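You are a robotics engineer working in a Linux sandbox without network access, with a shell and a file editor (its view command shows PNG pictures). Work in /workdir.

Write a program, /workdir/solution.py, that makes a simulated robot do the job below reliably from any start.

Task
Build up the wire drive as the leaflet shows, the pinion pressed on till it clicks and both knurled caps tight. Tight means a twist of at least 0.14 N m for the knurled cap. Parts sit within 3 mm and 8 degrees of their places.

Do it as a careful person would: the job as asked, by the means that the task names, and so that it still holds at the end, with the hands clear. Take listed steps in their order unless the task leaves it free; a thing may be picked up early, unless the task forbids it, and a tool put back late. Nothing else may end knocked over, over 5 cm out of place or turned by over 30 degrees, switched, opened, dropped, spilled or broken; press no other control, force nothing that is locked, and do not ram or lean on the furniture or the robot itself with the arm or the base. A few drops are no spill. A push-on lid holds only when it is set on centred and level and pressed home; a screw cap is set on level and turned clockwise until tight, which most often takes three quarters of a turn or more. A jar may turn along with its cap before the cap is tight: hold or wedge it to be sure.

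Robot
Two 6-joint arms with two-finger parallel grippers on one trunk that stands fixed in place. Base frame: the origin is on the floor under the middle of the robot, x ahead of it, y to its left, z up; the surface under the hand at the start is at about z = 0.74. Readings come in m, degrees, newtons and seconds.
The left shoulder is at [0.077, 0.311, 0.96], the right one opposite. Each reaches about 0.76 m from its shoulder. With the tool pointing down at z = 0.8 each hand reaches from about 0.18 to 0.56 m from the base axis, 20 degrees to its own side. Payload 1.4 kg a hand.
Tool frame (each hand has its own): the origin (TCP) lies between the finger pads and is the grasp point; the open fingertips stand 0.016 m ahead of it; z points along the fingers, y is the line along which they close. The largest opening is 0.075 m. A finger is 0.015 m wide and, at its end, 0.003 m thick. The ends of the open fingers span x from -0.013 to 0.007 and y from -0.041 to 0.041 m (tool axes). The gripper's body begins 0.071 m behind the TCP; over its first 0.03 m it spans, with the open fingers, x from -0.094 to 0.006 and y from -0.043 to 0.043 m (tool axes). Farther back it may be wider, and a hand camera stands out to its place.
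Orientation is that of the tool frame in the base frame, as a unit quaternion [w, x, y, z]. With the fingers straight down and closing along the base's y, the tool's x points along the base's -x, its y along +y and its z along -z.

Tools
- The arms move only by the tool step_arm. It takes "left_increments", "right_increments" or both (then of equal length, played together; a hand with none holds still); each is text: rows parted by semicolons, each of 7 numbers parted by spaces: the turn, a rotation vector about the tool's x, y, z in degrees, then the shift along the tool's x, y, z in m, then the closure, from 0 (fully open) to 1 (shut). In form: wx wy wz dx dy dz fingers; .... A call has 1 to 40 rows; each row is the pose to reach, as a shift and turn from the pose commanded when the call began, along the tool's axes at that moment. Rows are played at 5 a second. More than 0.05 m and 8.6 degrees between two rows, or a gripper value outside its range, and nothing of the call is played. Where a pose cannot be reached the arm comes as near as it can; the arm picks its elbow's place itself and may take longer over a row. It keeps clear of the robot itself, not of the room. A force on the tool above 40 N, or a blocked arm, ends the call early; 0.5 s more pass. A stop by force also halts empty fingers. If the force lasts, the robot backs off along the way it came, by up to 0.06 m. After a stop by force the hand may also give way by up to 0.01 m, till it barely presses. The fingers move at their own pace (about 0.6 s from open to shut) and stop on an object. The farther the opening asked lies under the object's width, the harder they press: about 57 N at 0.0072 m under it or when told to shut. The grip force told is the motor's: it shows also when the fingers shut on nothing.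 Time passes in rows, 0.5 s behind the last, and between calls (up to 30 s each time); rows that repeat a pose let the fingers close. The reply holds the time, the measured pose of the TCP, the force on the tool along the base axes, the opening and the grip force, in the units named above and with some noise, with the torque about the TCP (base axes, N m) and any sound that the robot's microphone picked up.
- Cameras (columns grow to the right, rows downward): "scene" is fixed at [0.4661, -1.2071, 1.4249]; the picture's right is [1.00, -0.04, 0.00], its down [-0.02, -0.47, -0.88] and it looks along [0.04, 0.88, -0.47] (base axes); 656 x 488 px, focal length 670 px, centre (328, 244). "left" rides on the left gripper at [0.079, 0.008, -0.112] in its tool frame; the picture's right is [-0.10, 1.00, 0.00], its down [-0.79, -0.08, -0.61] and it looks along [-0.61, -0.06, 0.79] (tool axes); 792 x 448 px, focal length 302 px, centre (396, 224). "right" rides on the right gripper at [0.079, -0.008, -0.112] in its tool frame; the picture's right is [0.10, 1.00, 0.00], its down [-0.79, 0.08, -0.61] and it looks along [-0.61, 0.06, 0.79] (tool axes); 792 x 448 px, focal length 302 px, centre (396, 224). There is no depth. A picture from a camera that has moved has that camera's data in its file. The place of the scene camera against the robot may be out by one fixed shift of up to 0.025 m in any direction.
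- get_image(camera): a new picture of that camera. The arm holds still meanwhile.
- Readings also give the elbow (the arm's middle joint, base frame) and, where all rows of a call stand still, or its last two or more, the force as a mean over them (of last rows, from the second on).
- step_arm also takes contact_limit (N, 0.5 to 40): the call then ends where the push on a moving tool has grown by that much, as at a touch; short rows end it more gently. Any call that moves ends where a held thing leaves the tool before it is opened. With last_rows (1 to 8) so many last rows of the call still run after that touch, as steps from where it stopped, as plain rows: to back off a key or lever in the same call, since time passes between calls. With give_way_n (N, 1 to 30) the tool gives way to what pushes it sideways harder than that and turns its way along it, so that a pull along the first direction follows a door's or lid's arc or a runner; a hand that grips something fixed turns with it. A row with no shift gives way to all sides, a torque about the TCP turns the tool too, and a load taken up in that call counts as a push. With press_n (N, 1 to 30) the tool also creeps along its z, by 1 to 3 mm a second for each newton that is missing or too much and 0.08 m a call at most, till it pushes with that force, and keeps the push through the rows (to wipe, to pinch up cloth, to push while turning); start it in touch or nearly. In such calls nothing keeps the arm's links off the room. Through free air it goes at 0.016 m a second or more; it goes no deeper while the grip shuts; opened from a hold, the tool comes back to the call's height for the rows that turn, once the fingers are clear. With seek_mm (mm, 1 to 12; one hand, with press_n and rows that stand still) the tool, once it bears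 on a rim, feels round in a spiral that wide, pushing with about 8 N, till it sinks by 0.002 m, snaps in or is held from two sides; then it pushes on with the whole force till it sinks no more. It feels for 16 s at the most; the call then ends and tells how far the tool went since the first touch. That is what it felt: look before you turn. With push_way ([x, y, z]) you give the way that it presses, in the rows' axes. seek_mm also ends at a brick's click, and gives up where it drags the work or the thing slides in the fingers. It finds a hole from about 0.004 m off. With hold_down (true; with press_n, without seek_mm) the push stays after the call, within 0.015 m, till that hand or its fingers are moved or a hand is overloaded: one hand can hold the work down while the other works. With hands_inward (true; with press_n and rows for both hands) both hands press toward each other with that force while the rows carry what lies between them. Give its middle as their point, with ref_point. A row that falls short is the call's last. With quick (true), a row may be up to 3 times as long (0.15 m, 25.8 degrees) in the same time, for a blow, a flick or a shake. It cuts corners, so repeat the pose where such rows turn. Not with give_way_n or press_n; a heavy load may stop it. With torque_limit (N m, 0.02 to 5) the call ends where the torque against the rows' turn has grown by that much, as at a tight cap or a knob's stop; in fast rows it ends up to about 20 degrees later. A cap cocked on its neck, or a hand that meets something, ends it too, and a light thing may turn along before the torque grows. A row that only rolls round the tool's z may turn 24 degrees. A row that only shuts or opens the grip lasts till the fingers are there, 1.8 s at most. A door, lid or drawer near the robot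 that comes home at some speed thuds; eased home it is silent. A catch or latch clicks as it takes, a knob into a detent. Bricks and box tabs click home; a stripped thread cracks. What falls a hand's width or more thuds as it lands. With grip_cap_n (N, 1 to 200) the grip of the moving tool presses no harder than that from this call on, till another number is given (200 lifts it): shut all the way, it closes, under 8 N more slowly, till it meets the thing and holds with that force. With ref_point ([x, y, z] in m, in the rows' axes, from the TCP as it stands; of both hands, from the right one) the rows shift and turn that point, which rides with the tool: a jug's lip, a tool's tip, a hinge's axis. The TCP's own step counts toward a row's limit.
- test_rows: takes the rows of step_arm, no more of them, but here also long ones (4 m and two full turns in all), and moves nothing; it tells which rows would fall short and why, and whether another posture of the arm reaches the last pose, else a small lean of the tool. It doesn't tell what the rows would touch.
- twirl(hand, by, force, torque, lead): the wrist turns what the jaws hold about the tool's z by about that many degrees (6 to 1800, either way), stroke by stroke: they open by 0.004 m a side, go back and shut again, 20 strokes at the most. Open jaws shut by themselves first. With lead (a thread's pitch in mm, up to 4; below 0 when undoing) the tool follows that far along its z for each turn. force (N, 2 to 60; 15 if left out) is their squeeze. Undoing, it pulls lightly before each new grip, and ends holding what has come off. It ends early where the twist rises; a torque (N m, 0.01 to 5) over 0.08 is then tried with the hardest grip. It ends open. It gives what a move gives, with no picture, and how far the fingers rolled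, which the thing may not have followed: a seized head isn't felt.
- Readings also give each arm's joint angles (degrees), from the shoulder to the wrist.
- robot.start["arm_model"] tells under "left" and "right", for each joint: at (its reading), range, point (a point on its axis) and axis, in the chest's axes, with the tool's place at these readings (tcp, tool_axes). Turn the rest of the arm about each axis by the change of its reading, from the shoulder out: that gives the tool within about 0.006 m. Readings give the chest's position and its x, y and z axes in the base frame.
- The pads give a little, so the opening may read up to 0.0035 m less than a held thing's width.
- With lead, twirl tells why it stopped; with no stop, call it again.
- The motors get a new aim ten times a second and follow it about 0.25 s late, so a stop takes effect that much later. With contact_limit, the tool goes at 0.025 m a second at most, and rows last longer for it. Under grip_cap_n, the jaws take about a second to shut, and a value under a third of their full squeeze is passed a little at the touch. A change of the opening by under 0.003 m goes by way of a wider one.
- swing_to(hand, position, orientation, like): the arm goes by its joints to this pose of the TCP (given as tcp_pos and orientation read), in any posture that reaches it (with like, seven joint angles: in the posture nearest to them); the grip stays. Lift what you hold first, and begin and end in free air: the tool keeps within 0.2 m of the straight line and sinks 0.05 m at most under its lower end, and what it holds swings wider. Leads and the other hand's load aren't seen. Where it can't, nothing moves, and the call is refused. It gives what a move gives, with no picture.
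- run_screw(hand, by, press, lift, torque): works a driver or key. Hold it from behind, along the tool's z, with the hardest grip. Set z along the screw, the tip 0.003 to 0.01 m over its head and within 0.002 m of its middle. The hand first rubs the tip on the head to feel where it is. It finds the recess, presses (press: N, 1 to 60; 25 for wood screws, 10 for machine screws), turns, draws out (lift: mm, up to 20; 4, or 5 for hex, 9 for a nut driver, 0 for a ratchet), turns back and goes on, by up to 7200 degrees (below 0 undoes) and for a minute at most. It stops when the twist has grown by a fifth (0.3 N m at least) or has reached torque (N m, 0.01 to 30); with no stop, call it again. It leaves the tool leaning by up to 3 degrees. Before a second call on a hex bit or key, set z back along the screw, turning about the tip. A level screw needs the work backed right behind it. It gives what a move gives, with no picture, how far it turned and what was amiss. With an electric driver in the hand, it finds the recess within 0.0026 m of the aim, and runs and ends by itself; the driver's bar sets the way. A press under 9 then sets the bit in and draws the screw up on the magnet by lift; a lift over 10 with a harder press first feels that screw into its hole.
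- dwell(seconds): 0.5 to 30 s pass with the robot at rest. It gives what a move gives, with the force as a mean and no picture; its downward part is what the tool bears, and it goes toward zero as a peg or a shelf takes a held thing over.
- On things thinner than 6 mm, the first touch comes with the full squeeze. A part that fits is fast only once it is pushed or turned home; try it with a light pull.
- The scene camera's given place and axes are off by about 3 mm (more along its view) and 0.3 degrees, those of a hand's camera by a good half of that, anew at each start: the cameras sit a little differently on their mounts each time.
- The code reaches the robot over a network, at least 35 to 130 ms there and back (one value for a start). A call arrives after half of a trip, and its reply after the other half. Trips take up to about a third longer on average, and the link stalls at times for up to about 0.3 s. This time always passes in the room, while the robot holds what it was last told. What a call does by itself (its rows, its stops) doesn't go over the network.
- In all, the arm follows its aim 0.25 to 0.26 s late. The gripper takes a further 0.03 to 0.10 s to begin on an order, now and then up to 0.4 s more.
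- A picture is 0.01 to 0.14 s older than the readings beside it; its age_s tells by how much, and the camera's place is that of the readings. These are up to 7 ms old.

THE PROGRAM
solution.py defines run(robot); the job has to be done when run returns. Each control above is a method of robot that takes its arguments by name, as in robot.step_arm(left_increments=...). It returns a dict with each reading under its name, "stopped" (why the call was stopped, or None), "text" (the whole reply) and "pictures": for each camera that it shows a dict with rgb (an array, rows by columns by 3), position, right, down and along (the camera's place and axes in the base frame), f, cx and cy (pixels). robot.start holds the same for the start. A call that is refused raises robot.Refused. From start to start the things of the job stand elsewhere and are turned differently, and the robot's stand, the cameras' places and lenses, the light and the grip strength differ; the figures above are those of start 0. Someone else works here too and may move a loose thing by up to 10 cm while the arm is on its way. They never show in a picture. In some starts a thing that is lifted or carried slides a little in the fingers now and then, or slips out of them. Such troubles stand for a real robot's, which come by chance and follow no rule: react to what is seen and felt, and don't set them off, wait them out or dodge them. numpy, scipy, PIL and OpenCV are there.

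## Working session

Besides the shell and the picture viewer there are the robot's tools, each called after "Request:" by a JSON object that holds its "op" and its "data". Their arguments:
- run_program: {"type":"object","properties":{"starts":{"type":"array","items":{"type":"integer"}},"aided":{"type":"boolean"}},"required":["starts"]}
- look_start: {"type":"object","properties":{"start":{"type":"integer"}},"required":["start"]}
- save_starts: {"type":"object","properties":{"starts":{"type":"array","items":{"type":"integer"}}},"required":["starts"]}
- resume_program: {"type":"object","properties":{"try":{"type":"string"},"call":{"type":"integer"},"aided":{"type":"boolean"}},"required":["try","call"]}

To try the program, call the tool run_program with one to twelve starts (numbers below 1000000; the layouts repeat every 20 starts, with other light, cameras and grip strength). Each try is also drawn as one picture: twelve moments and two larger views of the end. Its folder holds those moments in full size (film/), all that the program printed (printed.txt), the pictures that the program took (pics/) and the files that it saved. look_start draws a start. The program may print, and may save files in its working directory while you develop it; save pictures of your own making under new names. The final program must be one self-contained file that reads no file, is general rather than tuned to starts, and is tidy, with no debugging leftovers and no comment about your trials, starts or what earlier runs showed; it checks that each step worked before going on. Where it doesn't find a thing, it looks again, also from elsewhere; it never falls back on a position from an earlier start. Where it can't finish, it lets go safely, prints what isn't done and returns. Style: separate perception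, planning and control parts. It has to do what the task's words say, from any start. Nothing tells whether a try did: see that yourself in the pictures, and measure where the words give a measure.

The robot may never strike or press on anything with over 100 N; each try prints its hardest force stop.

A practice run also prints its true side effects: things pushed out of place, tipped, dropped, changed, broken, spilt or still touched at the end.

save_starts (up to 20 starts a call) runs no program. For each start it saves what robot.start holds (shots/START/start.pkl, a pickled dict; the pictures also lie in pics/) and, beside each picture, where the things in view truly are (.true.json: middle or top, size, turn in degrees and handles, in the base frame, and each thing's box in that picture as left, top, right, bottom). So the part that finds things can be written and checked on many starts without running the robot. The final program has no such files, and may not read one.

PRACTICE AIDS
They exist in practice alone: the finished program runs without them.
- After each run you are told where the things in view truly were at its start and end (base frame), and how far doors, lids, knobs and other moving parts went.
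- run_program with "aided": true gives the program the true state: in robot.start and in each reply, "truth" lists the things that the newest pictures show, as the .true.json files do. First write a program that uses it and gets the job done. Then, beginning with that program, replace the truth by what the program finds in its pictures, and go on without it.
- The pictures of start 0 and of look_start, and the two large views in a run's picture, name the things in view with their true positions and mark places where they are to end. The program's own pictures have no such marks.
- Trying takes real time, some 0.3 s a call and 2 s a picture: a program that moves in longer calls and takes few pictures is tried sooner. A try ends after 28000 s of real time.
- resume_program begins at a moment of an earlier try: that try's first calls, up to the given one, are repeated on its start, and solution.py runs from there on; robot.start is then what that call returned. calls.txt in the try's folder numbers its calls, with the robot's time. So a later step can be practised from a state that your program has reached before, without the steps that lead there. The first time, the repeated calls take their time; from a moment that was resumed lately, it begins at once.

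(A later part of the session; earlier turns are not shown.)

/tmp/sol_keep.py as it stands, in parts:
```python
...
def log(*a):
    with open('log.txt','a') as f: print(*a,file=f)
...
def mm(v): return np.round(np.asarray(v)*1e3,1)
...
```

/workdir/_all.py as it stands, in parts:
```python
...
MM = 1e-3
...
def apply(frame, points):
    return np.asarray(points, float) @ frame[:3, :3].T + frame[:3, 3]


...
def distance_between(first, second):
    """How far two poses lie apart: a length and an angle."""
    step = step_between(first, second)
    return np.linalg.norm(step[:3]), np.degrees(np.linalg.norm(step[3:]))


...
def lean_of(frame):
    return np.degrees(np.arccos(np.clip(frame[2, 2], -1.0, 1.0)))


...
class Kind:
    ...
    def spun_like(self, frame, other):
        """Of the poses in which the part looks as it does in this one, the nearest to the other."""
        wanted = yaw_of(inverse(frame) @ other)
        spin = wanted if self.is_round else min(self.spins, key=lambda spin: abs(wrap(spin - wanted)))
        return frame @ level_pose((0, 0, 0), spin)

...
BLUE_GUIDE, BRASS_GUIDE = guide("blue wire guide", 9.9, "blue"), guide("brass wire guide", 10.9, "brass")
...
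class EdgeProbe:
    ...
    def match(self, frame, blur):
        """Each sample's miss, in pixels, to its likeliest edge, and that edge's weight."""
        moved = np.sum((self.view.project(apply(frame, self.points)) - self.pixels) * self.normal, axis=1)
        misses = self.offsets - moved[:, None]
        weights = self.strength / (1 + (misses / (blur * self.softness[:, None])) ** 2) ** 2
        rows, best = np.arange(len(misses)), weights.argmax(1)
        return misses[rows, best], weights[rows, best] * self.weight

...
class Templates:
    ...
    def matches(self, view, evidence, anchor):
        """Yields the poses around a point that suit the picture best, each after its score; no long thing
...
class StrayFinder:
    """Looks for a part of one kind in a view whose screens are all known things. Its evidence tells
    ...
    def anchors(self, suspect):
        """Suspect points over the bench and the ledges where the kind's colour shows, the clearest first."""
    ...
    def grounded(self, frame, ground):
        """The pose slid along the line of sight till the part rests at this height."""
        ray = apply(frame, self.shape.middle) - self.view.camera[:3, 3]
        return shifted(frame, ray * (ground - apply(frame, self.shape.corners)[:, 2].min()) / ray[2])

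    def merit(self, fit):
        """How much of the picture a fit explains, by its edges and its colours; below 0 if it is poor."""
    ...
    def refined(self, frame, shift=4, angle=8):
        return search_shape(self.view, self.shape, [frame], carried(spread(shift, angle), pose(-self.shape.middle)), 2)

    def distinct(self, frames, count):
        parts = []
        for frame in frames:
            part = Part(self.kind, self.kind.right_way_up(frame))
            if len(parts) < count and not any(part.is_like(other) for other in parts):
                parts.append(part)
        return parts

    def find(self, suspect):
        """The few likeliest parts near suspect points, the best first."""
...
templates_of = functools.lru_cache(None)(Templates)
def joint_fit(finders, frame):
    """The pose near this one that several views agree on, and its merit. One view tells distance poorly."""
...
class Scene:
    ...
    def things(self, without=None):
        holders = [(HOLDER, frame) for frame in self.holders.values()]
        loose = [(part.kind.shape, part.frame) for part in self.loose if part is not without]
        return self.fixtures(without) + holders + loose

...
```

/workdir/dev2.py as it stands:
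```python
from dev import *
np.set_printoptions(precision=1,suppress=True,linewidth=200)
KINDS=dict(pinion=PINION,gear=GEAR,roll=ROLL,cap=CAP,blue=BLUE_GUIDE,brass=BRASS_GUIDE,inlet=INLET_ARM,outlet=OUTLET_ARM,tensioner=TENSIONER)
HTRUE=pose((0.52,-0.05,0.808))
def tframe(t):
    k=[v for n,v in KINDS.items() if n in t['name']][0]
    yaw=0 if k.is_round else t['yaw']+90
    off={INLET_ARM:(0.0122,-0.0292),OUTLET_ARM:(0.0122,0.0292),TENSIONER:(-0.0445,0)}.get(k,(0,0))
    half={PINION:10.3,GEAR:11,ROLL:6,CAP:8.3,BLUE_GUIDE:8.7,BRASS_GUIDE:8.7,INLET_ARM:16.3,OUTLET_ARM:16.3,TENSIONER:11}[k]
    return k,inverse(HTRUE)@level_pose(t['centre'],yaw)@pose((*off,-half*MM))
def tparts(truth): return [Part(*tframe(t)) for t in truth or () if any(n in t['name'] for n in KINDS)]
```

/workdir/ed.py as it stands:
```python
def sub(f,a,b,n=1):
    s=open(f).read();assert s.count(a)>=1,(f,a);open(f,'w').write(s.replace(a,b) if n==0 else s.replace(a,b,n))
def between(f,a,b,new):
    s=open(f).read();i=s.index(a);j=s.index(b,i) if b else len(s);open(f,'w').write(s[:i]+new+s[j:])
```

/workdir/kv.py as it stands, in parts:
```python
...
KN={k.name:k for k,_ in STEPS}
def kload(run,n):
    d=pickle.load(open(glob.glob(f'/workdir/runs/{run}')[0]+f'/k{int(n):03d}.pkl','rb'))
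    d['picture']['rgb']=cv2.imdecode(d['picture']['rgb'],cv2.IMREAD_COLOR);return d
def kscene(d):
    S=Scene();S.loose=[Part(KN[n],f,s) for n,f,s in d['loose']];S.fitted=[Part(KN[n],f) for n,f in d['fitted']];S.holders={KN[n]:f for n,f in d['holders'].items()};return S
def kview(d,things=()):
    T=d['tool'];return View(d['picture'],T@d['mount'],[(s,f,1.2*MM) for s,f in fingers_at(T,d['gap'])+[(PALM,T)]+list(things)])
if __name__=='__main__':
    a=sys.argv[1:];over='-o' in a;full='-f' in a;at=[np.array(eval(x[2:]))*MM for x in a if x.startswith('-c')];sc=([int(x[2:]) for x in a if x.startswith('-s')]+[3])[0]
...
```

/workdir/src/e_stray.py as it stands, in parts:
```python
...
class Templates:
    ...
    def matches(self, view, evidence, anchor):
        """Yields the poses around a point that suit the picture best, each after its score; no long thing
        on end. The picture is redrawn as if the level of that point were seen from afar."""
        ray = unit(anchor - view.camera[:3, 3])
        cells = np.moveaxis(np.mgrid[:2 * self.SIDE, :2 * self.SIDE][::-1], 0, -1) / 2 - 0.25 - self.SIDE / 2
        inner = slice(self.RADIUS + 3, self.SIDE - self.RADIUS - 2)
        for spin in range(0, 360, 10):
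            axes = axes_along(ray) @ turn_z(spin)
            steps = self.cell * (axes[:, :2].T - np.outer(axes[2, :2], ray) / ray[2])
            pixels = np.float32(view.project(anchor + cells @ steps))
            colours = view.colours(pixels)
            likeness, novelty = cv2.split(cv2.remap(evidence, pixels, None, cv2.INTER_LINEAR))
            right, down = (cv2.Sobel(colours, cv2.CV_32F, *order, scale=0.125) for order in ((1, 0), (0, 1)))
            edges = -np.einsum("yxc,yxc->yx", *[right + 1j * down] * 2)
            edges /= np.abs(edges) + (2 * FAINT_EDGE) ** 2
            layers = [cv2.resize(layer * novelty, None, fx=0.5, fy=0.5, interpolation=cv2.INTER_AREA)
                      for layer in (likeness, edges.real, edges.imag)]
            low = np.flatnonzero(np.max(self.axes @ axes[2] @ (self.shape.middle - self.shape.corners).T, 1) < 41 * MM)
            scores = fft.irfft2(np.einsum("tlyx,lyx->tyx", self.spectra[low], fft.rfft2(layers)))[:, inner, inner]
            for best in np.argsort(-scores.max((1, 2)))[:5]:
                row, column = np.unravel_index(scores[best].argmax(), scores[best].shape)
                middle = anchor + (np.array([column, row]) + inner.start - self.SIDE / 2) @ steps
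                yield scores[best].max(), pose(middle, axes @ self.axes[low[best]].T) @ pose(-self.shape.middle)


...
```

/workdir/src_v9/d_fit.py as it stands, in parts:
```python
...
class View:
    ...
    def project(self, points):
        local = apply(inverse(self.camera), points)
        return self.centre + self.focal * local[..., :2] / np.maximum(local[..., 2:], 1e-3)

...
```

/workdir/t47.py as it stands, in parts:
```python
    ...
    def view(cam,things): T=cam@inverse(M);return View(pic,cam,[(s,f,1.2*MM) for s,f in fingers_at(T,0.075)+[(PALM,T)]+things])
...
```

View /workdir/v/a.png

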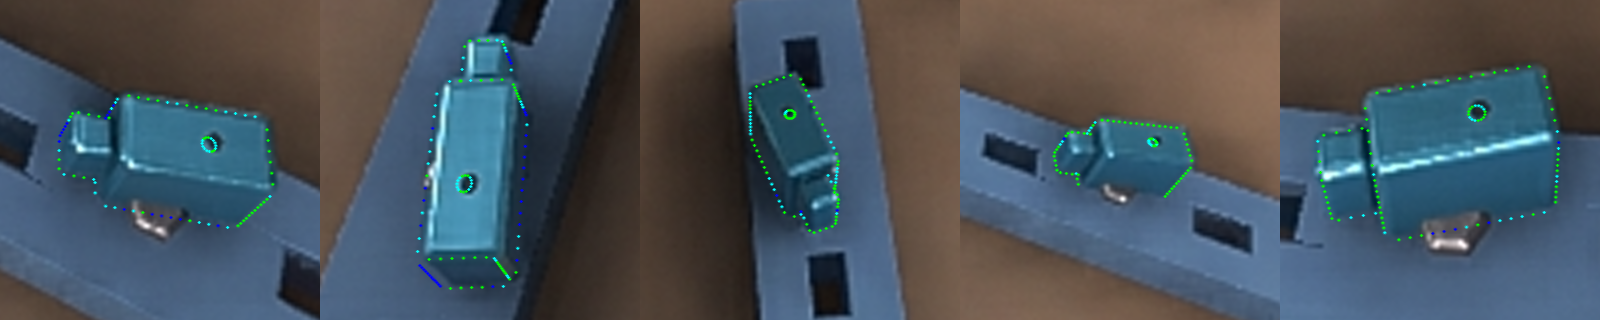

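```bash
cd /workdir && cat >> t47.py <<'E'
ims=[]
for f in F:
    ft=f.refined(fr,1,2);print('true merit %.0f score %.2f count %d'%(f.merit(ft),ft.score,ft.count),[mm(a) for a in itertools.islice(f.anchors(near),5)])
    c=f.view.project(p.middle).astype(int);crop=lambda a:cv2.resize(np.pad(a,40)[c[1]:c[1]+80,c[0]:c[0]+80][::-1,::-1].astype(np.float32),None,fx=4,fy=4,interpolation=0)
    ims.append(np.vstack([crop(f.evidence[...,0]),crop(f.evidence[...,1]),crop(f.stuff)]))
cv2.imwrite('v/a.png',np.hstack(ims)*255)
E
export OMP_NUM_THREADS=1 OPENBLAS_NUM_THREADS=1; timeout 500 python t47.py | tail -5; sed -n 75,220p src/d_fit.py
```

```text
true merit 15 score 0.68 count 63 [array([ -24. , -212. ,  -39.7]), array([  -6., -227.,  -57.]), array([ -33. , -182. ,  -39.7])]
true merit 21 score 0.74 count 72 [array([ -27. , -209. ,  -39.7]), array([ -30. , -188. ,  -39.7]), array([ -18. , -227. ,  -39.7])]
true merit 16 score 0.75 count 51 [array([ -27. , -218. ,  -39.7]), array([ -27. , -197. ,  -39.7]), array([ -27. , -239. ,  -39.7])]
true merit 16 score 0.82 count 44 [array([ -24. , -218. ,  -39.7]), array([  -6., -230.,  -57.]), array([ -33. , -200. ,  -39.7]), array([  -6., -209.,  -57.]), array([ -39. , -179. ,  -39.7])]
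true merit 28 score 0.82 count 76 [array([ -27. , -224. ,  -39.7]), array([  -6., -221.,  -57.]), array([ -30. , -203. ,  -39.7]), array([ -36. , -182. ,  -39.7])]

    STEP = 0.5

    def __init__(self, view, shape, frame):
        self.view = view
        samples = shape.edges(apply(inverse(frame), view.camera[:3, 3]))
        seen = view.shows(apply(frame, samples[0]))
        self.points, self.tangents, self.softness = (column[seen] for column in samples)
        self.place(frame)

    def place(self, frame):
        self.pixels = self.view.project(apply(frame, self.points))
        along = self.view.project(apply(frame, self.points + self.tangents * 0.2 * MM)) - self.pixels
        self.weight = np.minimum(1.0, np.linalg.norm(along, axis=1) * Shape.SPACING / 0.2 / 2.5)
        self.along = unit(along)
        self.normal = self.along @ np.array([[0.0, 1.0], [-1.0, 0.0]])

    def search(self, reach):
        """Notes each sample's colour steps, with their strength, within so many pixels."""
        across = np.arange(-reach - 1, reach + 1.01, self.STEP)
        line = self.pixels[:, None] + across[None, :, None] * self.normal[:, None]
        colours = sum(self.view.colours(line + k * self.along[:, None]) for k in (-1, 0, 1)) / 3
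        slope = np.linalg.norm(colours[:, 2:] - colours[:, :-2], axis=2) / (2 * self.STEP)
        before, here, after = slope[:, :-2], slope[:, 1:-1], slope[:, 2:]
        peak = (here >= before) & (here > after) & (here > FAINT_EDGE)
        bend = np.minimum(before - 2 * here + after, -1e-6)
        self.offsets = across[2:-2] + self.STEP * np.clip(0.5 * (before - after) / bend, -1, 1)
        rival = cv2.dilate(here, np.ones((1, 13), np.uint8))
        self.strength = peak * np.minimum(1.0, here / STRONG_EDGE) * here / np.maximum(rival, 1e-6)

    def match(self, frame, blur):
        """Each sample's miss, in pixels, to its likeliest edge, and that edge's weight."""
        moved = np.sum((self.view.project(apply(frame, self.points)) - self.pixels) * self.normal, axis=1)
        misses = self.offsets - moved[:, None]
        weights = self.strength / (1 + (misses / (blur * self.softness[:, None])) ** 2) ** 2
        rows, best = np.arange(len(misses)), weights.argmax(1)
        return misses[rows, best], weights[rows, best] * self.weight

    def jacobian(self, frame):
        relative = inverse(self.view.camera) @ frame
        local = apply(relative, self.points)
        pull = np.c_[self.normal, -np.sum(self.normal * local[:, :2], axis=1) / local[:, 2]]
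        pull = (pull * self.view.focal / local[:, 2:]) @ relative[:3, :3]
        return np.c_[pull, np.cross(self.points, pull)]

    def moved(self, frame, shift, covariance):
        """The likeliest pose that shifts the samples so in the picture."""
        jacobian = self.jacobian(frame)
        return nudged(frame, np.linalg.solve(jacobian.T @ jacobian / len(jacobian) + 0.05 * np.linalg.inv(covariance),
                                             jacobian.T @ (self.normal @ shift) / len(jacobian)))

    def best_shifts(self, reach, count, slack=1):
        """The shifts in the picture, within so many pixels, that lay the samples best on edges."""
        sectors = np.round(np.arctan2(self.normal[:, 1], self.normal[:, 0]) * 8 / np.pi).astype(int) % 8
        maps, side = [self.view.edge_map(sector, slack) for sector in range(8)], 2 * reach + 1
        corners = np.round(self.pixels).astype(int) + View.RIM - reach
        corners = np.clip(corners, 0, np.array(maps[0].shape[::-1]) - side)
        score = np.zeros((side, side), np.float32)
        for (x, y), sector, weight in zip(corners.tolist(), sectors, self.weight.tolist()):
            score += weight * maps[sector][y:y + side, x:x + side]
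        score = cv2.GaussianBlur(score, (0, 0), 1.0) / self.weight.sum()
        rows, columns = np.nonzero(score >= cv2.dilate(score, np.ones((7, 7), np.uint8)))
        order = np.argsort(-score[rows, columns])[:count]
        return [(score[rows[i], columns[i]], np.array([columns[i], rows[i]]) - reach) for i in order]


class Fit:
    """A fitted pose with its covariance, the share of the visible edges that the pictures
    bear out, and how many samples were visible."""

    def __init__(self, frame, covariance, score=0.0, count=0.0):
        self.frame, self.covariance, self.score, self.count = frame, covariance, score, count

    def beats(self, other, margin):
        """Whether it is borne out clearly better than the other fit."""
        return self.score > other.score + margin + 4 / max(self.count, 1)


def fit_shape(views, shape, prior, covariance, first=None, blurs=(3.0, 1.5, 0.8)):
    """The pose that lays the shape's edges on those of the views, within the prior's covariance."""
    stiffness = np.linalg.inv(covariance)
    frame = prior if first is None else first
    probed = None
    for blur in blurs:
        if probed is None or np.any(np.array(distance_between(probed, frame)) > (1.5 * MM, 1.5)):
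            probed, probes = frame, [EdgeProbe(view, shape, frame) for view in views]
            probes = [probe for probe in probes if len(probe.points) > 3]
            if not probes:
                return Fit(prior, covariance)
        for probe in probes:
            probe.place(frame)
            probe.search(round(2 * blur + 3))
        for _ in range(4):
            information, pull = stiffness.copy(), stiffness @ step_between(frame, prior)
            for probe in probes:
                misses, weights = probe.match(frame, blur)
                jacobian, weights = probe.jacobian(frame), weights / probe.softness ** 2
                information += (jacobian.T * weights) @ jacobian
                pull += (jacobian.T * weights) @ misses
            frame = nudged(frame, np.linalg.solve(information, pull))
    count = sum(probe.weight.sum() for probe in probes)
    score = sum(probe.match(frame, 1.5)[1].sum() for probe in probes) / count
    return Fit(frame, np.linalg.inv(information), score, count)


def spread_out(probe, prior, covariance):
    """Poses that cover the covariance once each may be shifted in the picture, with how many
    pixels such a shift may take, and how many the edges may still be off then."""
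    root = np.linalg.cholesky(covariance)
    moves = probe.jacobian(prior) @ root
    shifts = np.linalg.lstsq(probe.normal, moves, rcond=0.05)[0]
    _, warps, ways = np.linalg.svd((moves - probe.normal @ shifts) / np.sqrt(len(moves)), full_matrices=False)
    slack = int(np.clip(round(warps[0]), 1, 3))
    counts = np.minimum(np.round(1.2 * warps[:3] / slack), 2)
    levels = [np.arange(-count, count + 1) * 1.7 / (count + 0.3) for count in counts]
    poses = [nudged(prior, root @ (np.array(mix) @ ways[:3])) for mix in itertools.product(*levels)
             if np.linalg.norm(mix) < 2.3]
    return poses, int(np.clip(2.5 * np.linalg.norm(shifts, 2), 4, WIDEST_SEARCH)), slack


def search_shape(view, shape, priors, covariance, keep=3):
    """Like fit_shape, for priors that may be many pixels off: tries the best few matches."""
    trials = []
    for prior in priors:
        probe = EdgeProbe(view, shape, prior)
        if len(probe.points) > 8:
            poses, reach, slack = spread_out(probe, prior, covariance)
            for start in poses:
                probe.place(start)
                trials += [(score, prior, probe.moved(start, shift, covariance), slack, probe.weight.sum())
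                           for score, shift in probe.best_shifts(reach, keep, slack)]
    best = Fit(priors[0], covariance)
    trials.sort(key=lambda trial: -trial[0])
    for score, prior, first, slack, count in trials[:keep]:
        if score < 0.75 * trials[0][0]:
            break
        fit = fit_shape([view], shape, prior, covariance, first, (slack + 2.0, 2.5, 1.5, 0.8))
        if fit.count > 0.5 * count and fit.score > best.score:
            best = fit
    return best

[ WARN:0@51.782] global loadsave.cpp:1063 imwrite_ Unsupported depth image for selected encoder is fallbacked to CV_8U.
```

View /workdir/v/a.png

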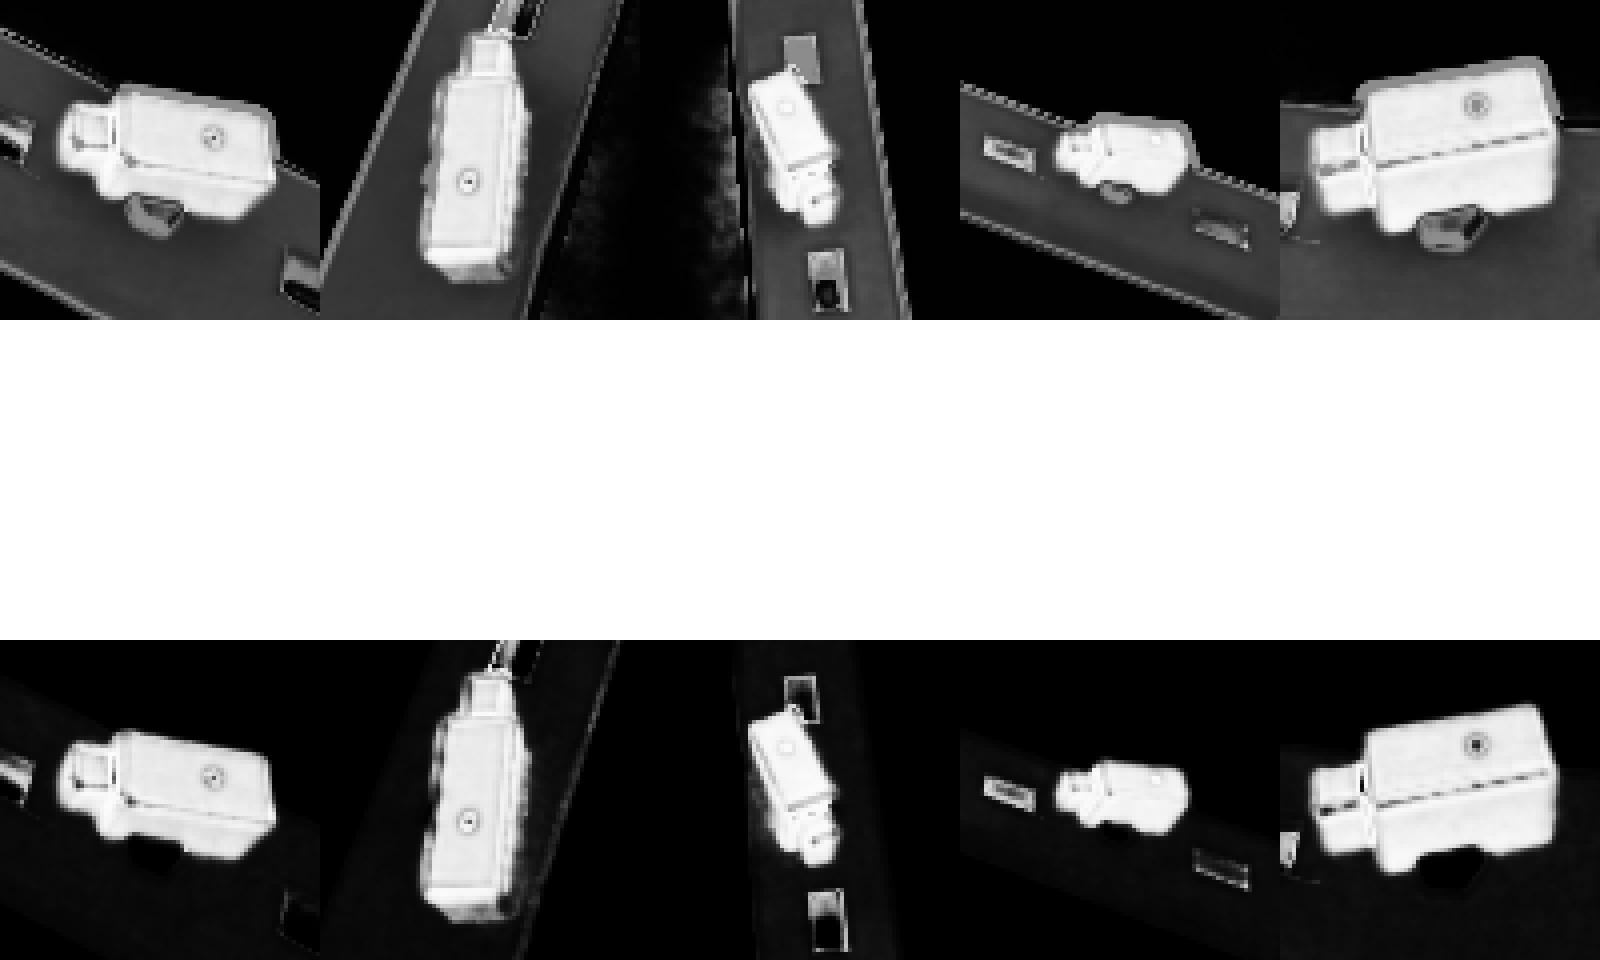

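```bash
cd /workdir && cat >> t47.py <<'E'
for f in F:
    T=templates_of(BRASS_GUIDE);tr=[]
    for a in itertools.islice(f.anchors(near),5): tr+=[(s,f.grounded(g,a[2]-f.HEIGHT)) for s,g in T.matches(f.view,f.evidence,a)]
    tr.sort(key=lambda t:-t[0]);ds=f.distinct([g for _,g in tr],40);print('--')
    for i,q in enumerate(ds):
        ang=distance_between(BRASS_GUIDE.spun_like(q.frame,fr),fr)[1]
        if i<2 or ang<30:
            ft=f.refined(q.frame);print(i,'%.2f'%[s for s,g in tr if g is q.frame][0],mm(q.middle-p.middle),round(ang),'->',round(f.merit(ft)),mm(apply(ft.frame,q.kind.shape.middle)-p.middle),round(distance_between(BRASS_GUIDE.spun_like(ft.frame,fr),fr)[1]))
E
export OMP_NUM_THREADS=1 OPENBLAS_NUM_THREADS=1; timeout 500 python t47.py 2>&1| sed -n '/^--/,$p'; ls t3[0-9].py t2[6-9].py | xargs grep -l StrayFinder
```

```text
--
0 1.27 [ 10.5  -7.6 -11.3] 118 -> 19 [ 10.6  -8.4 -10.1] 109
1 1.27 [ 9.1 -6.2 -8.5] 64 -> 10 [ 8.1 -6.9 -8.7] 55
8 1.15 [ 1.  -0.7  0.8] 6 -> 16 [ 0.8  0.  -0.4] 6
14 1.01 [-3.   0.5  4.4] 20 -> 15 [-2.5  0.9  4.3] 13
19 0.96 [  5.   -3.  -14.4] 24 -> 15 [  4.   -3.5 -14.6] 18
--
0 1.38 [ 1.2 -2.3  6. ] 78 -> 21 [-0.1 -1.1  4.1] 78
1 1.35 [ 2.  -3.6  8.4] 112 -> 11 [ 1.8 -3.   8.1] 112
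4 1.18 [0.2 0.9 4.3] 18 -> 21 [1.4 0.3 2.5] 2
--
0 1.31 [ 1.7 -6.6  6.2] 118 -> 9 [ 1.  -6.8  4.4] 118
1 1.11 [ 1.7 -0.3  5.3] 94 -> 13 [-0.3 -0.6  5.6] 97
--
0 1.17 [ 1.9 -1.   0.8] 9 -> 15 [ 1.  -0.7  0. ] 1
1 1.15 [ 2.2 -4.9  6.4] 85 -> 9 [ 0.2 -4.2  5.2] 88
7 1.10 [-1.5  0.4  2.1] 23 -> 15 [-0.8 -0.   1.5] 9
10 1.09 [ 14.7  -6.3 -16.3] 9 -> 11 [ 14.   -6.5 -16.9] 6
19 1.05 [ 11.3  -5.5 -15.5] 23 -> 9 [ 10.7  -6.8 -15.6] 22
28 0.99 [-1.4  0.7  4.3] 19 -> 16 [-2.2  0.7  3.6] 10
35 0.97 [ 12.2  -5.1 -12.7] 19 -> 10 [ 10.8  -4.4 -13.5] 11
--
0 1.28 [-1.1 -4.1  5.1] 88 -> 16 [-2.3 -3.9  4.8] 92
1 1.28 [ 0.5 -4.5  7.8] 107 -> 1 [ 2.7 -2.5  7.6] 104
24 1.10 [-2.4  0.1  3.7] 18 -> 25 [0.3 0.4 0.2] 5
28 1.09 [0.6 0.4 2.3] 17 -> 27 [ 0.7  0.3 -0.2] 4
t29.py
t32.py
t36.py
t37.py
```

```bash
cd /workdir && ls -lt t29.py t32.py t36.py t37.py; cat t32.py; echo ------; cat t36.py; echo -----; cat t37.py; grep -c EXAMINE runs/*/log.txt | grep -v ":0" | tr '\n' ' '; df -h /workdir | tail -1
```

```text
-rw-r--r-- 1 agent agent  600 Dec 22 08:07 t37.py
-rw-r--r-- 1 agent agent 1510 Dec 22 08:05 t36.py
-rw-r--r-- 1 agent agent 1621 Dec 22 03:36 t29.py
-rw-r--r-- 1 agent agent 1128 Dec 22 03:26 t32.py
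from t29 import *
part=int(sys.argv[1])
for i in [i for i in range(part,66,2) if len(sys.argv)<3 or any(a in D[i]['name'] or a==str(i) for a in sys.argv[2:])]:
    vs=[(c[-1],c[-2]) for c in cases({i})]
    if not vs: continue
    e=D[i];kind=KN[e['name']];t0=time.time();vs=[v for _,v in sorted(vs,key=lambda x:x[0])][:3]
    F=[StrayFinder(v,kind) for v in vs];near=lambda p:np.linalg.norm(p-e['at'],axis=1)<0.04+kind.shape.size
    gs=[p.frame for f in F[:2] for p in f.find(near)]
    if not gs: print(i,e['name'],'none');continue
    R=sorted((joint_fit(F,g) for g in gs),key=lambda r:-r[1]);f,m=R[0]
    alt=[r[1] for r in R if not Part(kind,r[0]).is_like(Part(kind,f))]
    ang=max(np.degrees(np.arccos(np.clip(unit(a.camera[:3,3]-e['at'])@unit(b.camera[:3,3]-e['at']),-1,1))) for a in vs for b in vs)
    low=apply(f,kind.shape.corners)[:,2].min()
    print(i,e['name'],len(vs),'ang%.0f'%ang,'tilt',e['tilt'],'%.1f'%lean_of(f),mm(apply(f,kind.shape.middle)-e['at']),'low %.1f'%((low-BENCH*(low<-0.03))*1e3),'m %.0f'%m,'alt %.0f'%max(alt,default=0),'t%.0f'%(time.time()-t0),'' if right(e,kind,f) else 'WRONG',flush=True)
------
from t33 import *
import re
ch=C.chains
def pts(side,angles):
    T,ax,p=ch[side].forward(angles);return T,p
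# failing pose
d=kload('039_start48',sorted(int(os.path.basename(f)[1:-4]) for f in glob.glob('runs/039_start48/k*.pkl'))[-1]);C.__dict__.update(d['cal'])
S=kscene(d);print([(p.kind.name,mm(p.middle)) for p in S.loose])
p=S.loose_of(OUTLET_ARM)[0];v=kview(d,S.things(p))
F=StrayFinder(v,OUTLET_ARM).find(lambda q:np.linalg.norm(q-p.middle,axis=1)<0.07)[0].frame
g=Grip(OUTLET_ARM.holds[0],0,-45);tool=backed_off(F@g.tool,0.045);a=P.postures('right',[tool])[0][0];T,pp=pts('right',a)
print(np.degrees(a),mm(T[:3,3]),mm(pp),T[:3,2]);cl=apply(T,hand_cloud(0.06));print('cloud minx',mm(cl[cl[:,0].argmin()]),'min r',np.linalg.norm(cl[:,:2],axis=1).min())
rows=[]
for f in glob.glob('runs/03[4-9]*/k*.pkl'):
    d=pickle.load(open(f,'rb'));T,pp=pts(d['side'],d['angles']);cl=apply(T,WRIST.cloud);rows.append((np.linalg.norm(pp[3:,:2],axis=1).min(),np.linalg.norm(cl[:,:2],axis=1).min(),*pp[4],np.degrees(d['angles'][0]),np.degrees(d['angles'][2])))
rows=np.array(rows);np.set_printoptions(precision=3);print(rows[np.argsort(rows[:,0])[:12]]);print(len(rows))
d=kload('039_start48',36);S=kscene(d);p=[q for q in S.loose_of(ROLL) if abs(q.middle[0]+0.087)<0.01][0];Tn=Terrain(S.things(p))
for spin in (50,60,70):
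    tool=level_pose(p.frame[:3,3],spin)@Grip(ROLL.holds[0],0,20).tool
    for op in (0.042,0.051):
        c=apply(tool,hand_cloud(op));print(spin,op,HOUSING.gap(c),P.crowding(tool[None],op,Tn))
-----
from kv import *
at=np.array([-0.127,-0.2308,-0.035]);ds=[kload('039_start44',n) for n in (165,166,167,168)];vs=[]
for d in ds:
    S=kscene(d);S.loose=[p for p in S.loose if p.kind is not OUTLET_ARM];vs.append(kview(d,S.things()))
print([(mm(p.middle),lean_of(p.frame)) for p in StrayFinder(vs[0],OUTLET_ARM).find(lambda p:np.ones(len(p),bool))])
F=[StrayFinder(v,OUTLET_ARM) for v in vs[1:]];near=lambda p:np.linalg.norm(p-at,axis=1)<0.025+OUTLET_ARM.shape.size
for f in F:
    for g in f.find(near)[:2]:
        fr,m=joint_fit(F,g.frame);print(mm(apply(fr,OUTLET_ARM.shape.middle)),lean_of(fr),m)
runs/036_start15/log.txt:1 runs/037_start41/log.txt:4 runs/037_start42/log.txt:6 runs/037_start43/log.txt:11 runs/037_start44/log.txt:35 runs/038_start44/log.txt:29 runs/038_start45/log.txt:16 runs/038_start46/log.txt:30 runs/038_start47/log.txt:34 runs/039_start44/log.txt:25 runs/039_start48/log.txt:11 runs/039_start49/log.txt:28 runs/040_start102/log.txt:1 runs/040_start105/log.txt:27 runs/041_start106/log.txt:2 runs/041_start107/log.txt:1 runs/041_start108/log.txt:1 runs/042_start109/log.txt:2 runs/042_start110/log.txt:2 runs/042_start114/log.txt:2 runs/042_start115/log.txt:1 runs/042_start118/log.txt:1 runs/042_start123/log.txt:1 runs/043_start130/log.txt:2 runs/043_start139/log.txt:1 runs/043_start140/log.txt:36 runs/043_start141/log.txt:2 runs/043_start145/log.txt:4 runs/047_start177/log.txt:10 runs/047_start181/log.txt:2 runs/052_start184/log.txt:45 runs/052_start187/log.txt:5 runs/052_start190/log.txt:7 runs/052_start193/log.txt:6 runs/052_start196/log.txt:8 /dev/vda        252G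   14G   68G  17% /
```

```bash
cd /workdir && cat > t48.py <<'E'
"""replay logged EXAMINE events: per view, does find() hold the logged joint pose in its top 2?"""
from kv import *
import re
def events(pats,names):
    for f in sorted(sum((glob.glob(f'runs/{p}/log.txt') for p in pats),[])):
        pics=[]
        for l in open(f):
            if l.startswith('  pic'): pics.append(int(l.split()[1]))
            m=re.match(r'EXAMINE (.*?) \[(.*?)\] (\d) \[(.+?)\] \[(.*?)\] lean (\S+)',l)
            if m and any(n in m[1] for n in names) and int(m[3])>1 and max(eval('['+m[4]+']'))>40:
                yield f.split('/')[1],KN[m[1]],np.array(m[2].split(),float)*MM,pics[-int(m[3]):],max(eval('['+m[4]+']')),np.array(m[5].split(),float)*MM,float(m[6]),(re.findall(r'tilt (\d+)',l) or ['?'])[0]
def finders(run,kind,at,pics):
    F=[]
    for n in pics:
        d=kload(run,n);S=kscene(d);S.loose=[p for p in S.loose if not(p.kind is kind and np.linalg.norm(p.middle-at)<0.002)];F.append(StrayFinder(kview(d,S.things()),kind))
    return F
if __name__=='__main__':
    tot=np.zeros(4)
    for run,kind,at,pics,merit,mid,lean,tilt in events(['038*','039*','04*','052*'],sys.argv[1:]):
        F=finders(run,kind,at,pics);near=lambda p:np.linalg.norm(p-at,axis=1)<0.025+kind.shape.size
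        R=[[joint_fit(F,g.frame) for g in f.find(near)[:2]] for f in F];fr,m=max(sum(R,[]),key=lambda r:r[1],default=(np.eye(4),0));top=max(m,merit)
        tot+=(len(F),sum(bool(r) and r[0][1]>0.88*top for r in R),sum(any(x[1]>0.88*top for x in r) for r in R),m<0.88*merit)
        print(run[:3]+run[9:],kind.name[:5],tilt,round(lean),merit,'|',round(lean_of(fr)),[[round(x[1]) for x in r] for r in R],flush=True)
    print('views, first right, top2 right, lost',tot)
E
export OMP_NUM_THREADS=1 OPENBLAS_NUM_THREADS=1; time timeout 560 python t48.py guide > t48_a.out; tail -1 t48_a.out; wc -l t48_a.out
```

```text
views, first right, top2 right, lost [188. 149. 168.   0.]
64 t48_a.out
real	8m21.431s
user	8m16.946s
sys	0m0.555s
```

```bash
cd /workdir && cat > /tmp/e1.py <<'E'
from ed import sub
f='src/e_stray.py'
sub(f,'''            low = np.flatnonzero(np.max(self.axes @ axes[2] @ (self.shape.middle - self.shape.corners).T, 1) < 41 * MM)
            scores = fft.irfft2(np.einsum("tlyx,lyx->tyx", self.spectra[low], fft.rfft2(layers)))[:, inner, inner]
''','''            heights = np.max(self.axes @ axes[2] @ (self.shape.middle - self.shape.corners).T, axis=1)
            low = np.flatnonzero(heights < 41 * MM)
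            scores = fft.irfft2(np.einsum("tlyx,lyx->tyx", self.spectra[low], fft.rfft2(layers)))[:, inner, inner]
            scores -= 0.4 * heights[low, None, None] / self.shape.size
''')
sub(f,'''each after its score; no long thing
        on end. The picture is redrawn as if the level of that point were seen from afar."""''','''each after its score, which favours
        lying low. The picture is redrawn as if the level of that point were seen from afar."""''')
E
PYTHONPATH=. python /tmp/e1.py; export OMP_NUM_THREADS=1 OPENBLAS_NUM_THREADS=1; timeout 500 python t47.py 2>&1| head -13 | cut -c1-150; sed -i "s/\['038\*','039\*','04\*','052\*'\]/os.environ.get('R','038* 039* 04* 052*').split()/" t48.py; R="04* 052*" timeout 400 python t48.py guide > t48_b.out; paste <(grep -E "^0(4|5)" t48_a.out) <(cut -d'|' -f2 t48_b.out)
```

```text
[ WARN:0@43.047] global loadsave.cpp:1063 imwrite_ Unsupported depth image for selected encoder is fallbacked to CV_8U.
201 0.76 [(array([ -15.2, -220.8,  -49.7]), 26, 13), (array([ -22.5, -215.4,  -34.3]), 20, 17), (array([ -25. , -212.4,  -40. ]), 95, 16)]
206 0.79 [(array([ -25.4, -211.4,  -39.7]), 94, 23), (array([ -25.9, -213.5,  -35.5]), 16, 9), (array([ -28. , -208.3,  -38.6]), 39, 15)]
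209 0.79 [(array([ -22.4, -219.5,  -36. ]), 31, 14), (array([ -25.4, -212.5,  -38.7]), 90, 16), (array([ -26.2, -213. ,  -34. ]), 16, 8)]
211 0.75 [(array([ -26.6, -212.4,  -38.1]), 96, 16), (array([ -19.6, -217.5,  -36.1]), 39, 6), (array([ -22.8, -218.1,  -37.4]), 61, 14)]
213 0.80 [(array([ -25.4, -212. ,  -39.7]), 94, 26), (array([ -24.9, -211.9,  -42.8]), 92, 18), (array([ -28.2, -216.3,  -34.8]), 8, 16)]
66 [ -25.4 -212.2  -39.1] 92 False [ -1. 100.  -4.]
38 [ -25.9 -215.   -42.5] 9 False [-10.  11.  99.]
29 [ -24.5 -218.9  -41.1] 22 True [ 5. 37. 93.]
65 [ -25.3 -212.2  -39.2] 92 False [  -0. -100.   -3.]
67 [ -25.4 -212.1  -39.1] 92 False [   1. -100.   -4.]
24 [ -23.3 -212.3  -41. ] 91 False [-96. -29.  -1.]
[ -25.4 -212.1  -39.6] [   0. -100.   -0.]
047177 brass ? 97 74 | 97 [[74, 7], [71, 5], [33, 29]]	 97 [[74, 73], [73, 35], [37, 35]]
047177 brass ? 91 72 | 91 [[71, 18], [68, 55], [71, -1]]	 91 [[71, 71], [68, 66], [71, -1]]
047177 brass ? 95 81 | 95 [[67, 81], [75, 37], [80, 28]]	 94 [[77, 65], [80, 37], [80, 28]]
047177 brass ? 94 84 | 94 [[68, 82], [72, 83], [84, 82]]	 94 [[81, 70], [83, 72], [84, 65]]
047177 brass ? 93 70 | 93 [[64, 32], [68, 39], [70, 65]]	 93 [[64, 32], [53, 39], [70, 65]]
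047177 brass ? 97 84 | 97 [[84, 70], [81, 67], [81, 74]]	 97 [[84, 70], [70, 81], [81, 32]]
047177 brass ? 95 83 | 95 [[83, 69], [83, 72], [83, 34]]	 95 [[69, 76], [83, 59], [83, 36]]
047177 brass ? 95 79 | 95 [[60, 79], [68, 41], [74, 60]]	 93 [[61, 83], [68, 41], [74, 64]]
047177 brass ? 91 85 | 91 [[68, 75], [80, 32], [80, 85]]	 98 [[73, 74], [80, 34], [38, 80]]
047177 brass ? 1 97 | 1 [[97, 45], [97, 15], [97, 3]]	 1 [[97, 46], [97, 15], [96, 3]]
052184 brass ? 92 81 | 92 [[38, 81], [22, 1], [80, 44]]	 92 [[38, 81], [80, 22], [80, 40]]
052184 brass ? 92 100 | 92 [[100, 14], [100, 49], [99, 59]]	 91 [[98, 14], [98, 49], [99, 62]]
052184 brass ? 0 93 | 0 [[92, 8], [93, 52], [93, 52]]	 0 [[93, 9], [93, 52], [93, 52]]
052187 brass ? 92 57 | 92 [[57, 13], [27, 10], [23, 12]]	 92 [[58, 28], [24, 22], [59, 16]]
052187 brass ? 92 68 | 92 [[68, 8], [66, 52], [35, 53]]	 91 [[66, 9], [52, 67], [66, 34]]
052190 brass ? 91 84 | 91 [[84, 44], [83, 13], [83, 43]]	 91 [[83, 44], [83, 13], [83, 43]]
052190 brass ? 92 78 | 91 [[69, 78], [68, 76], [77, 31]]	 90 [[74, 78], [80, 82], [82, 31]]
052190 brass ? 0 90 | 0 [[90, 18], [90, 90], [90, -22]]	 0 [[90, 18], [90, 90], [90, -22]]
052193 brass ? 92 105 | 92 [[105, 62], [56, 42], [105, 59]]	 92 [[105, 9], [105, 53], [105, 59]]
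052193 brass ? 92 102 | 92 [[102, 24], [51, 27], [102, 55]]	 92 [[102, 24], [102, 29], [102, 55]]
052193 brass ? 1 92 | 1 [[92, 2], [88, 48], [92, 52]]	 1 [[92, 2], [88, 49], [92, 52]]
052196 blue  ? 88 45 | 88 [[45, 15], [45, 11]]	 88 [[45, 15], [45, 10]]
052196 blue  ? 90 96 | 90 [[96, 3], [96, 34], [95, -1]]	 90 [[96, 27], [96, 34], [95, 1]]
052196 blue  ? 0 87 | 0 [[86, -19], [7, 87], [87, 39]]	 0 [[87, -19], [7, 87], [87, 39]]
	views, first right, top2 right, lost [71. 59. 66.  0.]
```

```bash
cd /workdir && grep -nE "DROPAT knurled|^  pic|EXAMINE knurled" runs/052_start184/log.txt | sed -n '/DROPAT knurled/,+22p' | cut -c1-60 | tr '\n' ';'
```

```text
615:DROPAT knurled cap row 11 of 16 [-12.5  18.6 114.3] call;624:  pic 103 call 322 t=515 cpu=88;627:  pic 104 call 324 t=520 cpu=91;630:  pic 105 call 326 t=523 cpu=92;633:  pic 106 call 328 t=528 cpu=92;634:EXAMINE knurled cap [-42.1  39.7  17.8] 3 [0, -2, -20, -;637:  pic 107 call 330 t=538 cpu=98;640:  pic 108 call 332 t=543 cpu=101;643:  pic 109 call 334 t=547 cpu=101;646:  pic 110 call 336 t=552 cpu=102;647:EXAMINE knurled cap [-34.6  94.1  13.1] 3 [5, -6, 4, 8, ;650:  pic 111 call 338 t=560 cpu=108;653:  pic 112 call 340 t=566 cpu=111;656:  pic 113 call 342 t=569 cpu=112;659:  pic 114 call 344 t=573 cpu=112;660:EXAMINE knurled cap [-32.9 -51.9  23.1] 3 [-25, -5, 11, ;663:  pic 115 call 346 t=583 cpu=118;666:  pic 116 call 348 t=588 cpu=121;669:  pic 117 call 350 t=594 cpu=125;672:  pic 118 call 352 t=597 cpu=125;675:  pic 119 call 354 t=602 cpu=125;676:EXAMINE knurled cap [-49.   49.4  20.3] 3 [8, 9, 7, 14, ;679:  pic 120 call 356 t=610 cpu=131;
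```

```bash
cd /workdir && export OMP_NUM_THREADS=1; python kv.py 052_start184 103 104 105 106 108 110 -c11,66,13 -s4
```

```text
(no output)
```

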